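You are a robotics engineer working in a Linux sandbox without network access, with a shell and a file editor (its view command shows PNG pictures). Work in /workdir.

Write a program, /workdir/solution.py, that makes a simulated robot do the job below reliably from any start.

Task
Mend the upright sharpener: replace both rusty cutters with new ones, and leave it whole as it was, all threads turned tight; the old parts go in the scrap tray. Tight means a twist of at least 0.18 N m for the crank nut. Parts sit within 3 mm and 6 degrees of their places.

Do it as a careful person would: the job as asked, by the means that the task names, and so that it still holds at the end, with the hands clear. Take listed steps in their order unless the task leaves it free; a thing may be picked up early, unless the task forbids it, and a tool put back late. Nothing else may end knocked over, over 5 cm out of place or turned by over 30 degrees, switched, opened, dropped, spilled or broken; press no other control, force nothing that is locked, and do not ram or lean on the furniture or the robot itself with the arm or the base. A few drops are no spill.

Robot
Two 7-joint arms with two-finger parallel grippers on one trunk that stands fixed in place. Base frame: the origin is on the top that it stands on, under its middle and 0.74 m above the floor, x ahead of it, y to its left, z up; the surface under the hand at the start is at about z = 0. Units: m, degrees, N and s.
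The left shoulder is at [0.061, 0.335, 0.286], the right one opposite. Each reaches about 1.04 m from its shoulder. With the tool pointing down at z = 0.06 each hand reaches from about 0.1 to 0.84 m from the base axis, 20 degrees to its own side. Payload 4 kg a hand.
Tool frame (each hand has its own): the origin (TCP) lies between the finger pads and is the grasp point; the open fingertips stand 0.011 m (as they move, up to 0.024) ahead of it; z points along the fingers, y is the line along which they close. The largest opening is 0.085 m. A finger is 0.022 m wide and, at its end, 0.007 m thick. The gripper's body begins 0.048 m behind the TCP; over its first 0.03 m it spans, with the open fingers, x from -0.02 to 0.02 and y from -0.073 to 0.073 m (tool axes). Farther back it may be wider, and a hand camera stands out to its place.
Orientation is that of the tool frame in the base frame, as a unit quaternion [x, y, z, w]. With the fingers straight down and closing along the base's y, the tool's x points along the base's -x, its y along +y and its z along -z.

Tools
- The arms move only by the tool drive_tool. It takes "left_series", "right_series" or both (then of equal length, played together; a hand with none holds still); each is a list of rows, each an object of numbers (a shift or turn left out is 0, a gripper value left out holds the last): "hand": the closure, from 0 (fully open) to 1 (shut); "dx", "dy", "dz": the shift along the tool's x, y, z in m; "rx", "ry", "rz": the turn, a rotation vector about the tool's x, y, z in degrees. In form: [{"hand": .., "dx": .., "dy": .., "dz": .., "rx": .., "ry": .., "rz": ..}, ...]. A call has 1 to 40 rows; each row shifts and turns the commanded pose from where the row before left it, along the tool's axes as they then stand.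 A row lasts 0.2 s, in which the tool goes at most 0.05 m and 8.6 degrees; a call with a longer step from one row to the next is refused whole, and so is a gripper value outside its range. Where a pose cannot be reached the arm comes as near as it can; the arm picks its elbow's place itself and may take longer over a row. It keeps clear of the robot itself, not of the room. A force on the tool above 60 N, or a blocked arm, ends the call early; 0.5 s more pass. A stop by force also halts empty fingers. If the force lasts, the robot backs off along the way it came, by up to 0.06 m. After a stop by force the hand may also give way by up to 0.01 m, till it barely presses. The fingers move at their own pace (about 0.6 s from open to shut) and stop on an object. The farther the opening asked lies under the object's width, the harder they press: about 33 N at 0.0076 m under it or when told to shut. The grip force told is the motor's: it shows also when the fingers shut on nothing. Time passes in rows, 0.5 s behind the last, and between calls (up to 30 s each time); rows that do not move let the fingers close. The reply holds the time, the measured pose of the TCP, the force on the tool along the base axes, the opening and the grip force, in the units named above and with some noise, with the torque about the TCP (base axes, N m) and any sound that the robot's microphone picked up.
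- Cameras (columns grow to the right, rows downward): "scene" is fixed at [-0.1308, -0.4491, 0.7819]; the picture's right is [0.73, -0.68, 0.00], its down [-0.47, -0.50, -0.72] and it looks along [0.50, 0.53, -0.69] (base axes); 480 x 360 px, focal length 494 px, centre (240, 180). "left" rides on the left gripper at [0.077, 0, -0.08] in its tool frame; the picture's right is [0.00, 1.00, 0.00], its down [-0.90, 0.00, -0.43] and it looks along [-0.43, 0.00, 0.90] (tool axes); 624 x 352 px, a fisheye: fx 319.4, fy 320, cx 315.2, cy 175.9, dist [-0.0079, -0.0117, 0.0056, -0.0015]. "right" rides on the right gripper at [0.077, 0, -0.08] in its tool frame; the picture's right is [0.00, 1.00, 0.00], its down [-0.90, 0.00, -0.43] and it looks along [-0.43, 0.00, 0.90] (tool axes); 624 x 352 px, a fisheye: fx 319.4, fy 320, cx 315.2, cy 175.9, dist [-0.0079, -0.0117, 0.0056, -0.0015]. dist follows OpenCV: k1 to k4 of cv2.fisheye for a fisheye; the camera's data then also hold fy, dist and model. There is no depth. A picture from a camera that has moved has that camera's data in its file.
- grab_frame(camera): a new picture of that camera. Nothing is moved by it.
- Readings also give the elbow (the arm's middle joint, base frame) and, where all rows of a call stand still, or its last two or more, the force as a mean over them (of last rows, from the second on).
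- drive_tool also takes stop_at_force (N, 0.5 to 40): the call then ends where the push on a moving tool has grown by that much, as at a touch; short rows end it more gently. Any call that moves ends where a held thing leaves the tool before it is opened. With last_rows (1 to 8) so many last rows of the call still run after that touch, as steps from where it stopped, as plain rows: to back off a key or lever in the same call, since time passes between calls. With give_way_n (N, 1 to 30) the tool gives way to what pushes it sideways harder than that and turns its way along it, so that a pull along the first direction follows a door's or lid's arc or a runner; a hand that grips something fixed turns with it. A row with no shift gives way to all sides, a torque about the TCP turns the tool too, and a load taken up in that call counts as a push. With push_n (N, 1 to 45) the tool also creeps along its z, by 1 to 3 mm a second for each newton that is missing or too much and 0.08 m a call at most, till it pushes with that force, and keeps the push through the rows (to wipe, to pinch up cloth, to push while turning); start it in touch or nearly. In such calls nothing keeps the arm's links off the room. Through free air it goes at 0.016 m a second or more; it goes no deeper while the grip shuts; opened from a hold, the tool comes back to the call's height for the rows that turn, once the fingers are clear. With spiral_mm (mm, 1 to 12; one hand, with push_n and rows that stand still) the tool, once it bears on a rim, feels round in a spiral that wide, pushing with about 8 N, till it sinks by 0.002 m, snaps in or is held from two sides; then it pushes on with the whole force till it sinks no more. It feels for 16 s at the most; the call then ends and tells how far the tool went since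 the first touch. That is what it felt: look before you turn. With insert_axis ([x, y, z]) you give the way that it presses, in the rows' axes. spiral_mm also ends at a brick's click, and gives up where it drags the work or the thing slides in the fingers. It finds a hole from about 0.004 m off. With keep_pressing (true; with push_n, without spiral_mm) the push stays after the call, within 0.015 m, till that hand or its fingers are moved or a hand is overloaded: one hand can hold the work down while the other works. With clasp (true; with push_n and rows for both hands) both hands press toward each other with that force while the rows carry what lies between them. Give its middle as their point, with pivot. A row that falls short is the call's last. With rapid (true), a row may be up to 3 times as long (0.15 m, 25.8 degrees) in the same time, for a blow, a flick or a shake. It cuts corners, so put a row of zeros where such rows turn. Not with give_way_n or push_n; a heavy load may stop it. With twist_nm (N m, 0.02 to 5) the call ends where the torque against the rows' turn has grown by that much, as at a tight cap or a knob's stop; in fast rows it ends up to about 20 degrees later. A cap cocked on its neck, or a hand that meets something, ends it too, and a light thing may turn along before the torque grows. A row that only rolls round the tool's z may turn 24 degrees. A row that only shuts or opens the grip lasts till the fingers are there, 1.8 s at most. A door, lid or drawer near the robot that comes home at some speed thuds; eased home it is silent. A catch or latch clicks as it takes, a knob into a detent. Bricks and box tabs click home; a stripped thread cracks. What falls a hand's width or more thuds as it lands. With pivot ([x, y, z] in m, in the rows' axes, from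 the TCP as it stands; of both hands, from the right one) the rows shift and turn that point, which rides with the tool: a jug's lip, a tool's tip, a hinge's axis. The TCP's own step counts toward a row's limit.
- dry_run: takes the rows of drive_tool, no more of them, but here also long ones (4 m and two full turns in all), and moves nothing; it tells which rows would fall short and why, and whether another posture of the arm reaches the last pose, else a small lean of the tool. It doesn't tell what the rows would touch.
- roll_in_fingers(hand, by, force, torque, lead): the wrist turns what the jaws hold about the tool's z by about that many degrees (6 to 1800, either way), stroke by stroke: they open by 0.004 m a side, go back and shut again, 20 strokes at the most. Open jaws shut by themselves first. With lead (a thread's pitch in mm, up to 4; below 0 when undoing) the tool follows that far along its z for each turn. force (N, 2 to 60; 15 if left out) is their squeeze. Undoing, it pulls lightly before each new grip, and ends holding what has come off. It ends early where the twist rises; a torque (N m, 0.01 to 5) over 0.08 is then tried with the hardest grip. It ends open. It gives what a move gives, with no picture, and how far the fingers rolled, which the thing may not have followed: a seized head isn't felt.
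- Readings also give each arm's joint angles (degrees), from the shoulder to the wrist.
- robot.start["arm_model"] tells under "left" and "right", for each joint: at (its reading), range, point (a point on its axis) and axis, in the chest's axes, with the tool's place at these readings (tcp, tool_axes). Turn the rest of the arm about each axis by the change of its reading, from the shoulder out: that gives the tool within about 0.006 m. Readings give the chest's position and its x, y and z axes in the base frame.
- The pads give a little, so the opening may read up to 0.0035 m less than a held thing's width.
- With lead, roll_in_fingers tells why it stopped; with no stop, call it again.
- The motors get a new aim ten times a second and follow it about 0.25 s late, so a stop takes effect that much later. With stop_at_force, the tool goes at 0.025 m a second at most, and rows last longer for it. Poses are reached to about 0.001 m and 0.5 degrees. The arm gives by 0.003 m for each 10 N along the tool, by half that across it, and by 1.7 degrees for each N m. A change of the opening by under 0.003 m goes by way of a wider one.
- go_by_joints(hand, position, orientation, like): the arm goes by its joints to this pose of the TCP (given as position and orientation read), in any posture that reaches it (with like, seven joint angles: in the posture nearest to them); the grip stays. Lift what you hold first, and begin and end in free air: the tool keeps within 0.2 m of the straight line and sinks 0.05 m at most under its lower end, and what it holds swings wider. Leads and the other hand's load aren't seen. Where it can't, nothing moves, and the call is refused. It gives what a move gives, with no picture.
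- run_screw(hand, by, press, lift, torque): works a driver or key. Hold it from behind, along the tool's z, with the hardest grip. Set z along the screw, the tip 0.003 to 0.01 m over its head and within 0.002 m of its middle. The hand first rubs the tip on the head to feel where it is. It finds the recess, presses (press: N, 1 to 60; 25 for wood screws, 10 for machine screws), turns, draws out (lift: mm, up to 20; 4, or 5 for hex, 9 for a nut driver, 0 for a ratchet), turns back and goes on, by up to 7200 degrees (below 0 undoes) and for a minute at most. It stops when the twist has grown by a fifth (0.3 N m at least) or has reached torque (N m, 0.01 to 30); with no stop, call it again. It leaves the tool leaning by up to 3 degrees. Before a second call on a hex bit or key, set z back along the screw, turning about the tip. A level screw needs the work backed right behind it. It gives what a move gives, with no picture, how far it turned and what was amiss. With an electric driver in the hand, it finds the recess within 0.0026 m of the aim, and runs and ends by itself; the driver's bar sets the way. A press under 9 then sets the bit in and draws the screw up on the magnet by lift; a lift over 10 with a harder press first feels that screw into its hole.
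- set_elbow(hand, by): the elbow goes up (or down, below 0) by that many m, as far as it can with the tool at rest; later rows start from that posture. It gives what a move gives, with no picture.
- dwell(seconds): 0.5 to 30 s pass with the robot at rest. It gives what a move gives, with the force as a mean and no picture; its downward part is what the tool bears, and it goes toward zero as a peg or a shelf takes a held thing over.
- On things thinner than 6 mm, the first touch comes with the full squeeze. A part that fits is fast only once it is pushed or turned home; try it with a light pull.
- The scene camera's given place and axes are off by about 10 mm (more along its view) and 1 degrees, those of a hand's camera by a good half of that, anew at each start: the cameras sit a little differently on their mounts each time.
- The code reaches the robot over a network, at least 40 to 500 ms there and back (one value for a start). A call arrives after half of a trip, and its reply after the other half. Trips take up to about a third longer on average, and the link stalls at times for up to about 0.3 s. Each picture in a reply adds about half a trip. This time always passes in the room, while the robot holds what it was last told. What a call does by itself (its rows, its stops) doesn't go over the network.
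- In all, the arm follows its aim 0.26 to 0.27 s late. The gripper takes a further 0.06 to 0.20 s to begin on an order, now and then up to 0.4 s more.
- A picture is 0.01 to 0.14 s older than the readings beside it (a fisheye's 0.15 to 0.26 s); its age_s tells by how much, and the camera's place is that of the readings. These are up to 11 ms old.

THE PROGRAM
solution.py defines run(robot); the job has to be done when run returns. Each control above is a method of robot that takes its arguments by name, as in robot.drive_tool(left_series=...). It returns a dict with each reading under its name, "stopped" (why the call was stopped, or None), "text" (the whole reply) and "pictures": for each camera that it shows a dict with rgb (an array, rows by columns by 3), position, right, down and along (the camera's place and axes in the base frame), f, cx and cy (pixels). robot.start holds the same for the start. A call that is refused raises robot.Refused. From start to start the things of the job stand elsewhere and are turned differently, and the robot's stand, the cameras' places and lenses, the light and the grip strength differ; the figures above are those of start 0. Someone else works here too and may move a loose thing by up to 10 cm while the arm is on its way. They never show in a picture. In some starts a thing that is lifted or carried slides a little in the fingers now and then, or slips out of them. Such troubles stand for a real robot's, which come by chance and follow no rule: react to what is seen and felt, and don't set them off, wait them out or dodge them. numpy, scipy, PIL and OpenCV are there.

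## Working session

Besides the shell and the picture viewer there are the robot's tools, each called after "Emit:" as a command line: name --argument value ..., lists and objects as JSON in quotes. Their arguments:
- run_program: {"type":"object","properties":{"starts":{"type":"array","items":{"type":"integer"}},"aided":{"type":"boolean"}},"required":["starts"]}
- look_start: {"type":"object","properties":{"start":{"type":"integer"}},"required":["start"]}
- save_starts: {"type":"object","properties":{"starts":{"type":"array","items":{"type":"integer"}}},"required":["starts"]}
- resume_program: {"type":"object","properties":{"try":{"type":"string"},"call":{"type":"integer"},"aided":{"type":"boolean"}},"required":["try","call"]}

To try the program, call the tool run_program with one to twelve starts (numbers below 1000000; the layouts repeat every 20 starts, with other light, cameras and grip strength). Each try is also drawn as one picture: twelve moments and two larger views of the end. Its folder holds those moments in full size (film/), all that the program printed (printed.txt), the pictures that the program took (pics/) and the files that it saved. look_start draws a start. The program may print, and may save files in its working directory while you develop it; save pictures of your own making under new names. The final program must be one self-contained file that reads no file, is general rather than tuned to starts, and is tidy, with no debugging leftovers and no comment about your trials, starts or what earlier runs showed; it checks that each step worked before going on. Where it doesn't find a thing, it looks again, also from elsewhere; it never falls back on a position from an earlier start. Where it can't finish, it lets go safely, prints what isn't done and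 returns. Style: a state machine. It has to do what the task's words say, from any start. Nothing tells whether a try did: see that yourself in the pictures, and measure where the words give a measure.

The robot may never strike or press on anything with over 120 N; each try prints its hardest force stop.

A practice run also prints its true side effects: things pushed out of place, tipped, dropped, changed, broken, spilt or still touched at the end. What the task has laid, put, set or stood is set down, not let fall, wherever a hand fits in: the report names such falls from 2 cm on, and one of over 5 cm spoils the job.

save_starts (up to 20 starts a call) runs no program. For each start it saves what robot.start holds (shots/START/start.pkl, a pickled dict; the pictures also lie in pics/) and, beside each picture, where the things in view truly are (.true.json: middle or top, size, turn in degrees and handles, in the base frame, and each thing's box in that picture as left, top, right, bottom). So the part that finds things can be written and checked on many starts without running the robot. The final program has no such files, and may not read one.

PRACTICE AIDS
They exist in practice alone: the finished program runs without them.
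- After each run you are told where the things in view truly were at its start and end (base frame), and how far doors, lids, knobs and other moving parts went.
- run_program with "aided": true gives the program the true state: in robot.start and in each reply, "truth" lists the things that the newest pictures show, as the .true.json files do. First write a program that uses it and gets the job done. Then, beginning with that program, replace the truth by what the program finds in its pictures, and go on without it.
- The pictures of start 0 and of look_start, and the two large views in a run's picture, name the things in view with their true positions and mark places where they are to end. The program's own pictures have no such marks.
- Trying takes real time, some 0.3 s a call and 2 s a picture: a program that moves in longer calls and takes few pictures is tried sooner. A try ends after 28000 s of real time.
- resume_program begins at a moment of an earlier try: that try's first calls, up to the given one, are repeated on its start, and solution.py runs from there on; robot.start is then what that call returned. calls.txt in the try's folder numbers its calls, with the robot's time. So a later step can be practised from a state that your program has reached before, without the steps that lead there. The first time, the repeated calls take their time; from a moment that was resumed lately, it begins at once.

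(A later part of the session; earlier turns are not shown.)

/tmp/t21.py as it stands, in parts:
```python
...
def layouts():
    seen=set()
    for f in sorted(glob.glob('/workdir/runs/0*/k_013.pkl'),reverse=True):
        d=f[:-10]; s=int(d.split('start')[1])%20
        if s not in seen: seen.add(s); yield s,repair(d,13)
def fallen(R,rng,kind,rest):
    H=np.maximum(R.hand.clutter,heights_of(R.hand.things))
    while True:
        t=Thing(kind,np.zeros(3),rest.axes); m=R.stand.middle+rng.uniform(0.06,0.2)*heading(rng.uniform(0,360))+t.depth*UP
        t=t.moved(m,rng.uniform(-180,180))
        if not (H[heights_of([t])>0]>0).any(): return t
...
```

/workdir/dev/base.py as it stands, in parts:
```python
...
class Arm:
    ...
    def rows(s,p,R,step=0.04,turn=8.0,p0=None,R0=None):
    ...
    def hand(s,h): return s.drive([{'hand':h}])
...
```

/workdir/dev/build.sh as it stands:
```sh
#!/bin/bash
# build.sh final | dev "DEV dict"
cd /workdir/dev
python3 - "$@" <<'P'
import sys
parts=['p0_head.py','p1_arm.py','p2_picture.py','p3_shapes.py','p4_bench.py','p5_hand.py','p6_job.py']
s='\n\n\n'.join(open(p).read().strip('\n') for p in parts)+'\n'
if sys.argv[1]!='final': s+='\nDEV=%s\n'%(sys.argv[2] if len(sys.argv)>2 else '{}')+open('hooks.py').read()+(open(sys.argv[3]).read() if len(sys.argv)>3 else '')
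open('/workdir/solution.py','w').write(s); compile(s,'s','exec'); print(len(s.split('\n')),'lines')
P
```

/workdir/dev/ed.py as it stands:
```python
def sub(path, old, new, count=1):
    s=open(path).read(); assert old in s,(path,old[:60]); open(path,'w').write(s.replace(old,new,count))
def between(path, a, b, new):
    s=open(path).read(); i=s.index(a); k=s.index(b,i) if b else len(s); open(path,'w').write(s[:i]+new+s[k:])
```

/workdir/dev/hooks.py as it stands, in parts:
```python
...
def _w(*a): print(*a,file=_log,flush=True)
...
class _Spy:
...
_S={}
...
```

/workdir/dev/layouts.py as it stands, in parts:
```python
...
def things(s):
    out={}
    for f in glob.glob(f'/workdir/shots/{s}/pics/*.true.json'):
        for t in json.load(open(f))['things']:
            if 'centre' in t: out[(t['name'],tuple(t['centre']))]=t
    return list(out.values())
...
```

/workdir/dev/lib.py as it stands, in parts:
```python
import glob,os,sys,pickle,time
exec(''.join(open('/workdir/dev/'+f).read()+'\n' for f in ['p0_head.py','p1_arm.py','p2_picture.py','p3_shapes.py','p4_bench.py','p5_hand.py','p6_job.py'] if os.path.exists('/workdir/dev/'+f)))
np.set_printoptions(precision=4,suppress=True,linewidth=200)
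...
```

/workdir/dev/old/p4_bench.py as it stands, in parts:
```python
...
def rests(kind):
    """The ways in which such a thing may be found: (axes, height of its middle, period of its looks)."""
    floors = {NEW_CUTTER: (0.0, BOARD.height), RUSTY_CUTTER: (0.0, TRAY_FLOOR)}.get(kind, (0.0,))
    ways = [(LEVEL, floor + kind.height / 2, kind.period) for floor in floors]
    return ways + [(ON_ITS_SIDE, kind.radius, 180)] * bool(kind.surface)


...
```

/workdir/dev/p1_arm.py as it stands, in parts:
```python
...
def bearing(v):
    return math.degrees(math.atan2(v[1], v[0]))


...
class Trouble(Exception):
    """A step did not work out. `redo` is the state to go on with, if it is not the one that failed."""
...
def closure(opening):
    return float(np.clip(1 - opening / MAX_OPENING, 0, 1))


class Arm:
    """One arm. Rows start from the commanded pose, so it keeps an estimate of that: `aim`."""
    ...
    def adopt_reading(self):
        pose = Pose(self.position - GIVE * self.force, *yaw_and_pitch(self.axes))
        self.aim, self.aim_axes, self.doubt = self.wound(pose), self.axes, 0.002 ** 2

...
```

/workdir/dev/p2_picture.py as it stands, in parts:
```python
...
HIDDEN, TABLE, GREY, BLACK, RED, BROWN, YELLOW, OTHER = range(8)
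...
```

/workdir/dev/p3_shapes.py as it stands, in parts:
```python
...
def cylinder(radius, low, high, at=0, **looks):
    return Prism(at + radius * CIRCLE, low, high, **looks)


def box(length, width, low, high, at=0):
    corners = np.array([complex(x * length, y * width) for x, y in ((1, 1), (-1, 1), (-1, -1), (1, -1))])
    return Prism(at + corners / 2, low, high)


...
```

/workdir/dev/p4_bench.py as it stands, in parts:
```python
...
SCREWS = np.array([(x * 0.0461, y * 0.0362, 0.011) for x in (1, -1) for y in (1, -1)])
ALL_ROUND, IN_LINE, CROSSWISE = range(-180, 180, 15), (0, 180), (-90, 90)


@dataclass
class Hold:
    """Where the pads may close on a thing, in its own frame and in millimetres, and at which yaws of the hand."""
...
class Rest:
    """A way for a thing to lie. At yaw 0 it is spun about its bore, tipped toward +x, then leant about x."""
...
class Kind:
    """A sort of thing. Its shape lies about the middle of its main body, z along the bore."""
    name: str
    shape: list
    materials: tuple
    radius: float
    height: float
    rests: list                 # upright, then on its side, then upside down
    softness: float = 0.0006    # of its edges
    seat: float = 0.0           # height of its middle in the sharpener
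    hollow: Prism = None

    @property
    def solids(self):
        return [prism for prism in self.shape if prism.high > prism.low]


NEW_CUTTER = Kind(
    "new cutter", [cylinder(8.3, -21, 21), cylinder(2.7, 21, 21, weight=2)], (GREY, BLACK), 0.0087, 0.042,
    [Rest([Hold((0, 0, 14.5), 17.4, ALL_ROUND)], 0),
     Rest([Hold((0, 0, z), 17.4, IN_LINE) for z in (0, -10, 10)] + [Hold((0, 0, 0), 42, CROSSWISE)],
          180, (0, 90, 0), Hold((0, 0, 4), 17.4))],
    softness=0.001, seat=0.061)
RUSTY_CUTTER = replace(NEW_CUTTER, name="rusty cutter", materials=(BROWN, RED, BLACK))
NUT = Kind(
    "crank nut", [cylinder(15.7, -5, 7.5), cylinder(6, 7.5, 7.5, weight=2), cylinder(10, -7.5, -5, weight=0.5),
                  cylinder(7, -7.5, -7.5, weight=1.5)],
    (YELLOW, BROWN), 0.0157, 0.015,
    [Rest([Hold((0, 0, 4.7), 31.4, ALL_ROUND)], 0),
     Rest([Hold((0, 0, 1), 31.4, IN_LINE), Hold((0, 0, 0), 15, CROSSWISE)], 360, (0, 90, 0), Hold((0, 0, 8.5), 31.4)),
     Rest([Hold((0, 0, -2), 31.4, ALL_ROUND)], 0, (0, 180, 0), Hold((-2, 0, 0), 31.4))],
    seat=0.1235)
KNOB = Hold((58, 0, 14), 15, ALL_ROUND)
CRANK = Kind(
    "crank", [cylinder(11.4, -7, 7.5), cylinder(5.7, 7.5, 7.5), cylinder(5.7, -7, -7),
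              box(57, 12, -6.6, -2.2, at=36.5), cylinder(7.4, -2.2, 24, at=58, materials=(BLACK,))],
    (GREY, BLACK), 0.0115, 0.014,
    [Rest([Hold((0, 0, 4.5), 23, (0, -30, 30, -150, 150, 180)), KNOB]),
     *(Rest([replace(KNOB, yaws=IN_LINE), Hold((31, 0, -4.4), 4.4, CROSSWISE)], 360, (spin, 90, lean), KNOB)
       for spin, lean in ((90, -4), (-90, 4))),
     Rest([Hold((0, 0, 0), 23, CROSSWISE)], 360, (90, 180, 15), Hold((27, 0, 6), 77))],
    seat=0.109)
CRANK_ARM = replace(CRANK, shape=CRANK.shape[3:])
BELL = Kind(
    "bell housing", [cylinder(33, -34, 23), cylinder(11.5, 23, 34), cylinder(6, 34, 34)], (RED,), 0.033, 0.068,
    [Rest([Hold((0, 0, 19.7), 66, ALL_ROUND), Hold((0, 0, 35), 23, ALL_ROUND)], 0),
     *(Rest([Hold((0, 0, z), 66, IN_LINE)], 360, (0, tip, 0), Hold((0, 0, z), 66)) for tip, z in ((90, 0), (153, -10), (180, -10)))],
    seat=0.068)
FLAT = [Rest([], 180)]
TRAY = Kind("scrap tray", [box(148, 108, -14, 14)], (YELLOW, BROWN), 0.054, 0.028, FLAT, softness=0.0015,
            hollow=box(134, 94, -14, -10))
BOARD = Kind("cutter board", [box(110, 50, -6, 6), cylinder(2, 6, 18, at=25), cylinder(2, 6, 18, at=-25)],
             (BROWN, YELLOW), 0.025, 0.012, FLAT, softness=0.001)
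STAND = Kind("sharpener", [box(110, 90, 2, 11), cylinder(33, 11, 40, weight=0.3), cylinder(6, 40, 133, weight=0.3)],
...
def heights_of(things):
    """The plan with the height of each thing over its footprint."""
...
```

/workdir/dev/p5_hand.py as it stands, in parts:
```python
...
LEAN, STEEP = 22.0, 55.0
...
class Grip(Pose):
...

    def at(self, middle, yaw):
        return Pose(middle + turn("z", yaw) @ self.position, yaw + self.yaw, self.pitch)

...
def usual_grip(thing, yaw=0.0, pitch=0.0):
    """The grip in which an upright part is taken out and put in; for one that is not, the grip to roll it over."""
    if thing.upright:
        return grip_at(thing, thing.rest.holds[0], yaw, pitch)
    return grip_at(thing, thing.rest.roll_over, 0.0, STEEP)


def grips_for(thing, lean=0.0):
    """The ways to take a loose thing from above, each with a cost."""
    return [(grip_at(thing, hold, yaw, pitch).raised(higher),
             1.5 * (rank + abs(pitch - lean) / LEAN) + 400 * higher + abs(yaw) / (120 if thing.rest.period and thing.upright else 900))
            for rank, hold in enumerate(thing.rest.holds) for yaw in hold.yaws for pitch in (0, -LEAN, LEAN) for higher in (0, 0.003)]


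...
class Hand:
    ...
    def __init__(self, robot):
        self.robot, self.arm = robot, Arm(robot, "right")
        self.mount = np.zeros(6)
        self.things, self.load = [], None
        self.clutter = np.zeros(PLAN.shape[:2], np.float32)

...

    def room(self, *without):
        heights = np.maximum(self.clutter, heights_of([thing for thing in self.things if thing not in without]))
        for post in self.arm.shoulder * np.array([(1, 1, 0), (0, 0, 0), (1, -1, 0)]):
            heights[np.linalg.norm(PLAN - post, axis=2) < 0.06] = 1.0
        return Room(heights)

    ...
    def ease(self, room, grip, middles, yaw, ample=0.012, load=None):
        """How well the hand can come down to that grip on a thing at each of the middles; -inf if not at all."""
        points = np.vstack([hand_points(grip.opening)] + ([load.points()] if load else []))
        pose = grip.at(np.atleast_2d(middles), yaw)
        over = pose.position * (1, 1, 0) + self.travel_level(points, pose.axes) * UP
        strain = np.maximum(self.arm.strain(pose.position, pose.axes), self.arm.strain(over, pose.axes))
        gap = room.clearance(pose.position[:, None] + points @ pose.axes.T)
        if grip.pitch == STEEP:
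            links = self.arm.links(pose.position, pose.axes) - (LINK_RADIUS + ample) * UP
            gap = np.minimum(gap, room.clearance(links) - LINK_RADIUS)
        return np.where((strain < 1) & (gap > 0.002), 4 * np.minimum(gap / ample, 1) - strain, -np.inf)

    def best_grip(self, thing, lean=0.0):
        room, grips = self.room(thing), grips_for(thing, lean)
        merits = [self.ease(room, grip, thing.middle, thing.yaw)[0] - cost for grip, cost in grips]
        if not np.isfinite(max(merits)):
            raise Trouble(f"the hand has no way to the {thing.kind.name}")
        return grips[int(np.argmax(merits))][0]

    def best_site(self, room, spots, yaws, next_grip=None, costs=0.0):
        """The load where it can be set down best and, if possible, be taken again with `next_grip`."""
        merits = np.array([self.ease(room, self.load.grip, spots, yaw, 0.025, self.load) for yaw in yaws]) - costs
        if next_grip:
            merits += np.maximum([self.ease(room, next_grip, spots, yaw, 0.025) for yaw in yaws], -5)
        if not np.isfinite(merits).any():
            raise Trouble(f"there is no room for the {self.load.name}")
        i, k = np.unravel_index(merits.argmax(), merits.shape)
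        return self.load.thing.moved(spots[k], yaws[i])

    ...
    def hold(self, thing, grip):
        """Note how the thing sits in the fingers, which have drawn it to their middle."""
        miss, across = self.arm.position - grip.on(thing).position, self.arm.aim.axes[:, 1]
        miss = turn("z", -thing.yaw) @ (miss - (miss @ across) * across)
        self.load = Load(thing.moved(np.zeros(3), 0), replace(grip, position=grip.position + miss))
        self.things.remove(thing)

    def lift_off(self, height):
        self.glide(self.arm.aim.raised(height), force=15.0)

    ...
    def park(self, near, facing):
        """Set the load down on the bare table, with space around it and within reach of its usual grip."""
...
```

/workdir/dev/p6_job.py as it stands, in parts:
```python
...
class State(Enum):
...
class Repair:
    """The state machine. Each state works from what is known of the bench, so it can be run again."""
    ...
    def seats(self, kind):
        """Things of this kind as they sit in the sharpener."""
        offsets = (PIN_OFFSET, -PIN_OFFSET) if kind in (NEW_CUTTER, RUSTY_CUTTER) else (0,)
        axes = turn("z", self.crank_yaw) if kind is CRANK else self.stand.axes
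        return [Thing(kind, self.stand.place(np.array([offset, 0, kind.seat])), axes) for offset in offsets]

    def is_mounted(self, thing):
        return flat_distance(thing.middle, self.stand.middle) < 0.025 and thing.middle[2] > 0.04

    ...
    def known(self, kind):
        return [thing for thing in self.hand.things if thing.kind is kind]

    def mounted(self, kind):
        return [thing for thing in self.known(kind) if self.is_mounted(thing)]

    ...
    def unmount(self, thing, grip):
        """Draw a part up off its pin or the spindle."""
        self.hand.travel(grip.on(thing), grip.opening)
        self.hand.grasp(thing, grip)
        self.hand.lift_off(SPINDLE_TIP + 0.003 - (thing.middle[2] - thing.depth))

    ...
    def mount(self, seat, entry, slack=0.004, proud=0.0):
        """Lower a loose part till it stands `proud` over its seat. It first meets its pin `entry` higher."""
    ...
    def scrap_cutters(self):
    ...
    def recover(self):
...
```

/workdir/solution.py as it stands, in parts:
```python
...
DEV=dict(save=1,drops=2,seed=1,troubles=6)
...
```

View /tmp/m.png

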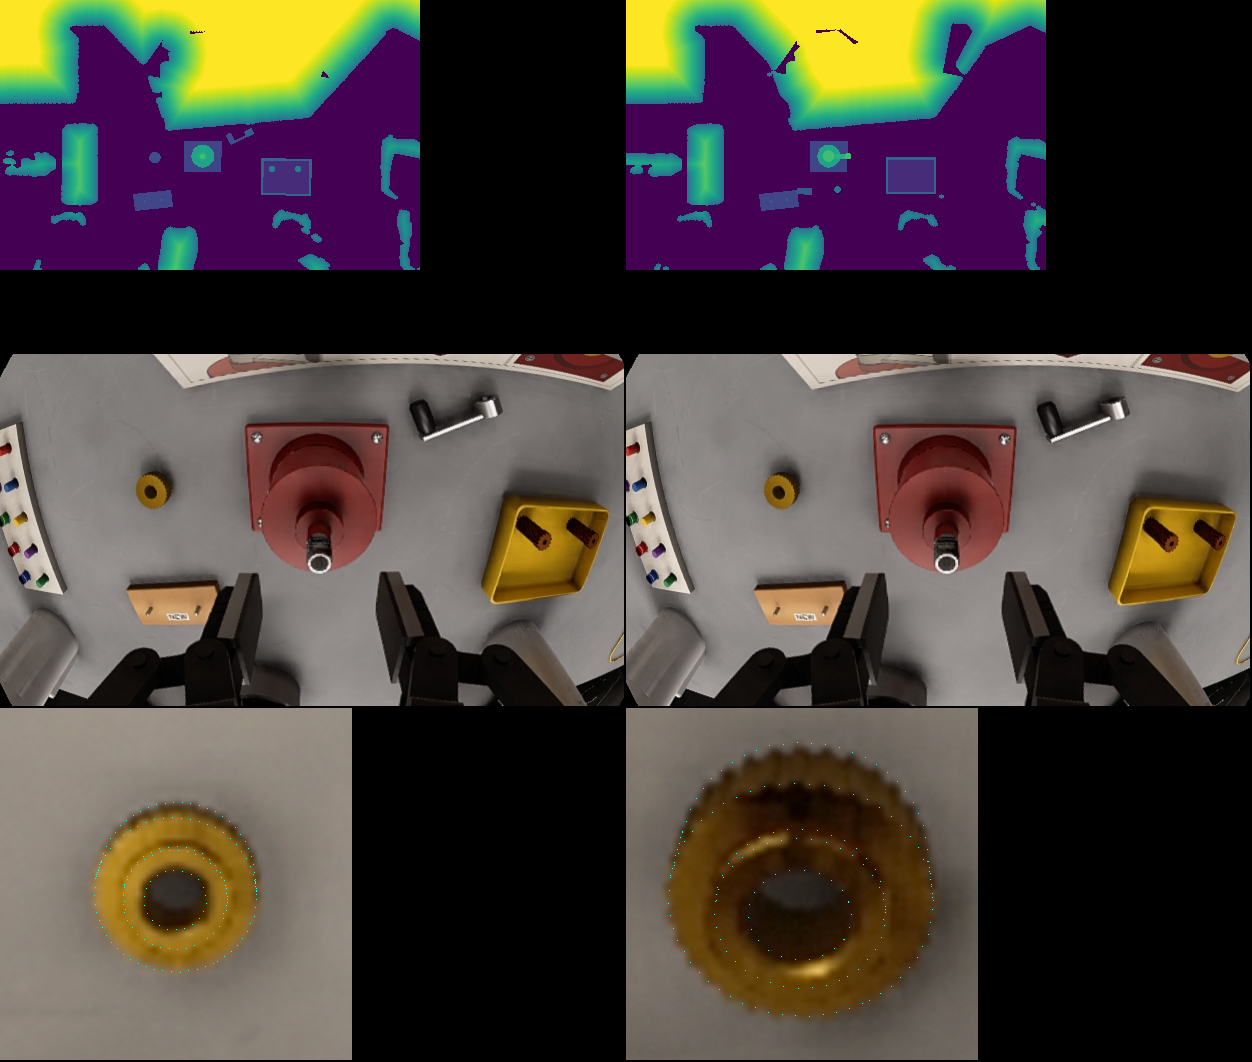

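```bash
cd /workdir/dev; sed -i '1s/split("if __name__")/rsplit("if __name__",1)/' /tmp/t22.py; time python3 /tmp/t22.py
```

```text
141
pitch slack dev strain extra | p+e p+s+e p+d+e all
('new cutter', 1) 12 [ 0  2  7  4  0  0  2  8 11]
('crank nut', 1) 14 [ 0  1  6  4  0  0  1  6 10]
('crank', 0) 2 [2 0 0 2 0 2 2 2 2]
('crank', 1) 11 [ 2  0  6  3  7 10 10 11 11]
('crank', 3) 39 [ 1  1 11  1 33 34 34 37 38]
('bell housing', 1) 21 [ 2  1  9  4  9 11 11 20 20]
('bell housing', 2) 15 [ 0  0  8  2 15 15 15 15 15]
('bell housing', 3) 11 [ 0  0  5  0 11 11 11 11 11]
('crank nut', 2) 4 [2 0 0 3 0 2 2 2 4]
('crank', 2) 8 [1 0 4 2 5 6 7 8 8]
('new cutter', 0) 1 [0 0 0 0 0 0 0 0 0]
('crank nut', 0) 3 [0 0 0 2 0 0 0 0 2]
[ 10   5  56  27  80  91  95 120 132]
real	0m41.209s
user	0m38.539s
sys	0m2.484s
```

View /tmp/m.png

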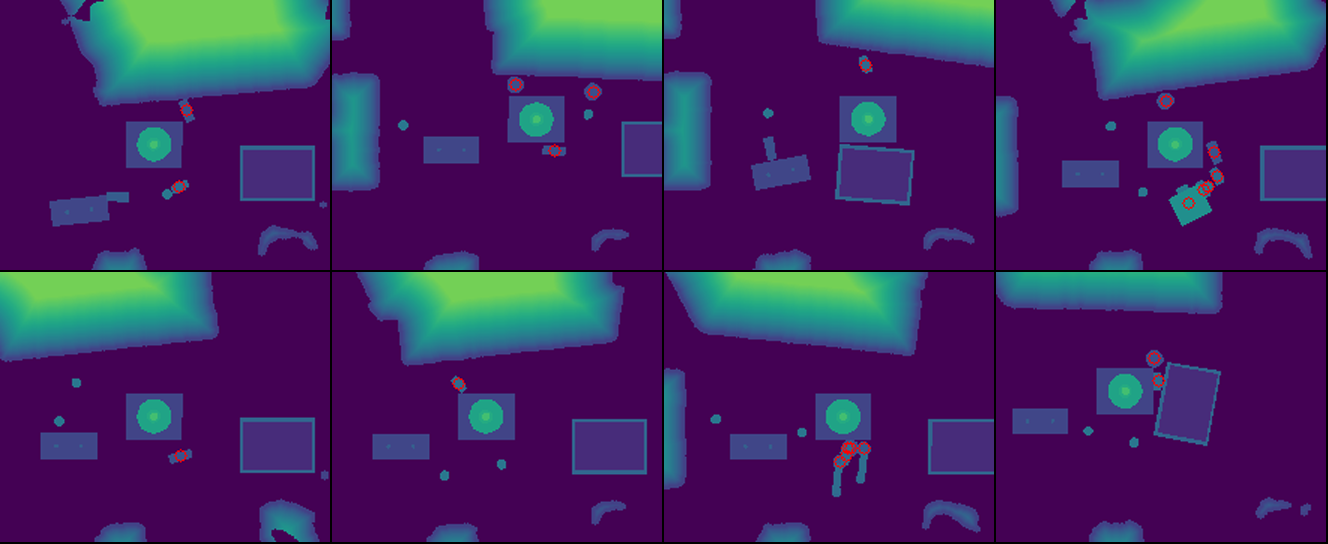

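```bash
cd /workdir/dev; python3 - <<'E'
exec(open('/workdir/dev/ed.py').read())
sub('p4_bench.py','''ALL_ROUND, IN_LINE, CROSSWISE = range(-180, 180, 15), (0, 180), (-90, 90)
''','''ALL_ROUND, IN_LINE, CROSSWISE = range(-180, 180, 15), (0, 180), (-90, 90)
NEARLY_IN_LINE, NEARLY_CROSSWISE = (-160, -20, 20, 160), (-110, -70, 70, 110)     # for what is round there, or slim
''')
between('p4_bench.py','NEW_CUTTER = Kind(','FLAT = ','''NEW_CUTTER = Kind(
    "new cutter", [cylinder(8.3, -21, 21), cylinder(2.7, 21, 21, weight=2)], (GREY, BLACK), 0.0087, 0.042,
    [Rest([Hold((0, 0, 14.5), 17.4, ALL_ROUND)], 0),
     Rest([*(Hold((0, 0, z), 17.4, IN_LINE) for z in (0, -10, 10)), Hold((0, 0, 0), 42, CROSSWISE),
           *(Hold((0, 0, z), 17.4, NEARLY_IN_LINE) for z in (0, -10, 10))], 180, (0, 90, 0), Hold((0, 0, 4), 17.4))],
    softness=0.001, seat=0.061)
RUSTY_CUTTER = replace(NEW_CUTTER, name="rusty cutter", materials=(BROWN, RED, BLACK))
NUT = Kind(
    "crank nut", [cylinder(15.7, -5, 7.5), cylinder(6, 7.5, 7.5, weight=2),
                  cylinder(10, -7.5, -5, weight=0.5), cylinder(7, -7.5, -7.5, weight=1.5)], (YELLOW, BROWN), 0.0157, 0.015,
    [Rest([Hold((0, 0, 4.7), 31.4, ALL_ROUND)], 0),
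     Rest([Hold((0, 0, 1), 31.4, IN_LINE), Hold((0, 0, 0), 15, CROSSWISE), Hold((0, 0, 0), 15, NEARLY_CROSSWISE)],
          360, (0, 90, 0), Hold((0, 0, 8.5), 31.4)),
     Rest([Hold((0, 0, -2), 31.4, ALL_ROUND)], 0, (0, 180, 0), Hold((-2, 0, 0), 31.4))],
    seat=0.1235)
KNOB, SHANK = Hold((58, 0, 14), 15, ALL_ROUND), Hold((31, 0, -4.4), 4.4, CROSSWISE)
CRANK = Kind(
    "crank", [cylinder(11.4, -7, 7.5), cylinder(5.7, 7.5, 7.5), cylinder(5.7, -7, -7),
              box(57, 12, -6.6, -2.2, at=36.5), cylinder(7.4, -2.2, 24, at=58, materials=(BLACK,))], (GREY, BLACK), 0.0115, 0.014,
    [Rest([Hold((0, 0, 4.5), 23, IN_LINE + NEARLY_IN_LINE), KNOB]),
     *(Rest([replace(KNOB, yaws=IN_LINE), SHANK, Hold((0, 0, 0), 14.5, CROSSWISE), Hold((58, 0, 8.7), 30.6, CROSSWISE),
             replace(SHANK, yaws=NEARLY_CROSSWISE), replace(KNOB, yaws=NEARLY_IN_LINE)], 360, (spin, 90, lean), KNOB)
       for spin, lean in ((90, -4), (-90, 4))),
     Rest([Hold((0, 0, 0), 23, CROSSWISE + NEARLY_CROSSWISE), replace(SHANK, width=12),
           Hold((58, 0, 4), 15, CROSSWISE + NEARLY_CROSSWISE)], 360, (90, 180, 15), Hold((27, 0, 6), 77))],
    seat=0.109)
CRANK_ARM = replace(CRANK, shape=CRANK.shape[3:])
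BELL = Kind(
    "bell housing", [cylinder(33, -34, 23), cylinder(11.5, 23, 34), cylinder(6, 34, 34)], (RED,), 0.033, 0.068,
    [Rest([Hold((0, 0, 19.7), 66, ALL_ROUND), Hold((0, 0, 35), 23, ALL_ROUND)], 0),
     Rest([*(Hold((0, 0, z), 66, IN_LINE) for z in (0, -18, 12)), Hold((-24, 0, -5.5), 57, CROSSWISE)],
          360, (0, 90, 0), Hold((0, 0, 0), 66)),
     *(Rest([Hold((0, 0, -18), 66, yaws)], 360, (0, tip, 0), Hold((0, 0, -10), 66))
       for tip, yaws in ((153, IN_LINE + NEARLY_IN_LINE), (180, ALL_ROUND)))],
    seat=0.068)
''')
sub('p5_hand.py','''    def room(self, *without):
        heights = np.maximum(self.clutter, heights_of(''','''    def room(self, *without, caution=1.0):
        heights = np.maximum(caution * self.clutter, heights_of(''')
sub('p5_hand.py','''        return np.where((strain < 1) & (gap > 0.002), 4 * np.minimum(gap / ample, 1) - strain, -np.inf)
''','''        return np.where((strain < 1.25) & (gap > 0.002), 4 * np.minimum(gap / ample, 1) - strain - 8 * (strain > 1), -np.inf)
''')
between('p5_hand.py','    def best_grip(','    def best_site(','''    def best_grip(self, thing, lean=0.0):
        """Grips that have failed since the last one held, and those that count on low clutter, come last."""
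        def merit(grip, cost):
            safe, daring = (self.ease(room, grip, thing.middle, thing.yaw)[0] for room in rooms)
            return max(safe, daring - 6) - cost - 3 * self.tried_grips.count(grip.style)

        rooms = [self.room(thing, caution=caution) for caution in (1.0, 0.6)]
        grip, cost = max(grips_for(thing, lean), key=lambda choice: merit(*choice))
        if not np.isfinite(merit(grip, cost)):
            raise Trouble(f"the hand has no way to the {thing.kind.name}")
        self.tried_grips.append(grip.style)
        return grip

''')
sub('p5_hand.py','''    def at(self, middle, yaw):''','''    @property
    def style(self):
        return self.yaw, self.pitch, self.width

    def at(self, middle, yaw):''')
sub('p5_hand.py','self.things, self.load = [], None','self.things, self.load, self.tried_grips = [], None, []')
sub('p5_hand.py','''        self.things.remove(thing)

    def lift_off''','''        self.things.remove(thing)
        self.tried_grips.clear()

    def lift_off''')
E
cat > /tmp/t23.py <<'E'
exec(open('/tmp/t21.py').read().rsplit("if __name__",1)[0])
rng=np.random.default_rng(0); C=collections.defaultdict(list)
for s,R in layouts():
    R.hand.things[:]=[t for t in R.hand.things if t.kind not in (NUT,CRANK)]
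    rooms={c:R.hand.room(caution=c) for c in (1.0,0.6)}; R.hand.room=lambda *a,caution=1.0:rooms[caution]
    for kind in (NEW_CUTTER,NUT,CRANK,BELL):
        for i,rest in enumerate(kind.rests):
            for _ in range(6):
                t=fallen(R,rng,kind,rest); R.hand.tried_grips.clear()
                try:
                    g=R.hand.best_grip(t); e=R.hand.ease(rooms[1.0],g,t.middle,t.yaw)[0]; r=0 if e>-1.1 else 1 if np.isfinite(e) else 2
                except Trouble: r=3
                C[kind.name,i].append(r)
print('safe strained daring none')
for k,v in C.items(): print(k,np.bincount(v,minlength=4))
E
time python3 /tmp/t23.py
```

```text
Still running in the background as job /tmp/bash_jobs.1000/a1ca46a7e27e (pid 7635).
```

```bash
cat /tmp/bash_jobs.1000/a1ca46a7e27e/std*
```

```text
real	10m5.902s
user	9m45.250s
sys	0m16.533s
safe strained daring none
('new cutter', 0) [115   0   4   1]
('new cutter', 1) [107   3   5   5]
('crank nut', 0) [108   3   7   2]
('crank nut', 1) [104   1   8   7]
('crank nut', 2) [111   2   4   3]
('crank', 0) [118   1   0   1]
('crank', 1) [114   2   4   0]
('crank', 2) [112   1   7   0]
('crank', 3) [104   3   5   8]
('bell housing', 0) [120   0   0   0]
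('bell housing', 1) [112   5   0   3]
('bell housing', 2) [111   1   1   7]
('bell housing', 3) [120   0   0   0]
```

```bash
cd /workdir/dev; cat > x3.py <<'E'

# practice: take one kind of part off and on again and again, letting go of it on the way
_drive=Arm.drive
_D=dict(at=None,run=0,last=None)
def _dd(self,rows,**o):
    load=_S['repair'].hand.load
    if load and _D['at'] is not None and load.name==_D['name'] and 'push_n' not in o:
        if _D['last'] is not load.thing: _D.update(last=load.thing,run=0)
        for i,r in enumerate(rows):
            _D['run']+=np.linalg.norm([r.get(k,0) for k in ('dx','dy','dz')])
            down=(self.aim_axes@[r.get(k,0) for k in ('dx','dy','dz')])[2]<-0.001
            if _D['run']>_D['at'] or (down and o):
                _D['at']=None; rows=list(rows[:i+3]); rows[i]=dict(rows[i],hand=closure(load.grip.width+0.012)); o.pop('stop_at_force',None)
                if down and len(rows)<=i+3: rows=[dict(hand=closure(load.grip.width+0.012))]
                _w('PRACTICE DROP',load.name,'row',i); _drive(self,rows); _drive(self,[{},{},{}]); r=_drive(self,[{'hand':1.0}]); self.adopt_reading(); _D['fell']=True; return r
    return _drive(self,rows,**o)
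Arm.drive=_dd
def run(robot):
    spy=_Spy(robot); R=Repair(spy); _S.update(spy=spy,repair=R); t0=time.time()
    key=int(1e4*abs(robot.start['right_position'][0])); rng=np.random.default_rng(key+DEV.get('seed',0))
    H={State.FIND_SHARPENER:R.find_sharpener,State.REMOVE_NUT:R.remove_nut,State.REMOVE_CRANK:R.remove_crank,State.REMOVE_BELL:R.remove_bell,State.SCRAP_CUTTERS:R.scrap_cutters,State.FIT_CUTTERS:R.fit_cutters,State.FIT_BELL:R.fit_bell,State.FIT_CRANK:R.fit_crank,State.FIT_NUT:R.fit_nut}
    def step(f,name=None):
        _D.update(at=rng.uniform(0.03,0.33) if name else None,name=name); notes=[]; c=spy.last['clock']; n0=spy.n; fell=''
        for k in range(7):
            try:
                if k:
                    R.interrupted=State.FIT_NUT; R.recover()
                    if name and not fell: fell=' '.join('(%.2f,%.2f,%.3f) r%d %.2f'%(*t.middle,t.kind.rests.index(t.rest),t.score) for t in R.hand.things if t.kind.name==name and (not R.is_mounted(t) or 'cutter' not in name))
                f(); ok=True; break
            except (Trouble,robot.Refused) as e: notes.append(str(e)[4:60]); R.troubles+=1; ok=False
        if name or notes: print('ok' if ok else 'FAILED',name,'#%d'%n0,'%.0fs'%(spy.last['clock']-c),fell,list(dict.fromkeys(n for n in notes if 'slipped' not in n)) or '',len(notes))
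        if not ok: raise StopIteration
    def unfit():
        for c in R.mounted(NEW_CUTTER): R.unmount(c,usual_grip(c,bearing(R.stand.middle-c.middle)-c.yaw,-LEAN)); R.park()
    def fit1():
        if not R.mounted(NEW_CUTTER): R.mount(R.seats(NEW_CUTTER)[0],entry=0.030)
    def scrap1():
        if sum(map(R.is_scrapped,R.known(RUSTY_CUTTER)))<2: R.scrap_cutters()
    R.run_down=lambda *a:None; R.tighten=lambda:None
    try:
        step(R.find_sharpener); part=DEV['parts'][key%len(DEV['parts'])] if 'by' not in DEV else DEV['by'](R)
        more=lambda:spy.last['clock']<DEV.get('until',1900)
        if part=='nut':
            while more(): step(R.remove_nut,NUT.name); step(R.fit_nut,NUT.name)
        step(R.remove_nut) if more() else 0
        if part=='crank':
            while more(): step(R.remove_crank,CRANK.name); step(R.fit_crank,CRANK.name)
        step(R.remove_crank) if more() else 0
        if part=='bell':
            while more(): step(R.remove_bell,BELL.name); step(R.fit_bell,BELL.name)
        if part=='cutter':
            step(R.remove_bell); step(scrap1,RUSTY_CUTTER.name)
            while more(): step(fit1,NEW_CUTTER.name); step(unfit,NEW_CUTTER.name)
    except StopIteration: pass
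    except Exception: _w(traceback.format_exc()); print(traceback.format_exc()[-600:])
    print('clock %.0f real %.0f'%(spy.last['clock'],time.time()-t0))
E
python3 - <<'E'
import pickle
for s in range(20):
    try: st=pickle.load(open(f'/workdir/shots/{s}/start.pkl','rb')); k=int(1e4*abs(st['right_position'][0])); print(s,k%4,end=' | ')
    except Exception as e: print(s,'-',end=' | ')
E
./build.sh dev "dict(save=1,seed=1,parts=['nut','crank','bell','cutter'])" x3.py
```

```text
0 0 | 1 2 | 2 2 | 3 0 | 4 2 | 5 2 | 6 2 | 7 2 | 8 1 | 9 0 | 10 3 | 11 1 | 12 3 | 13 0 | 14 0 | 15 0 | 16 1 | 17 0 | 18 2 | 19 2 | 1763 lines
```

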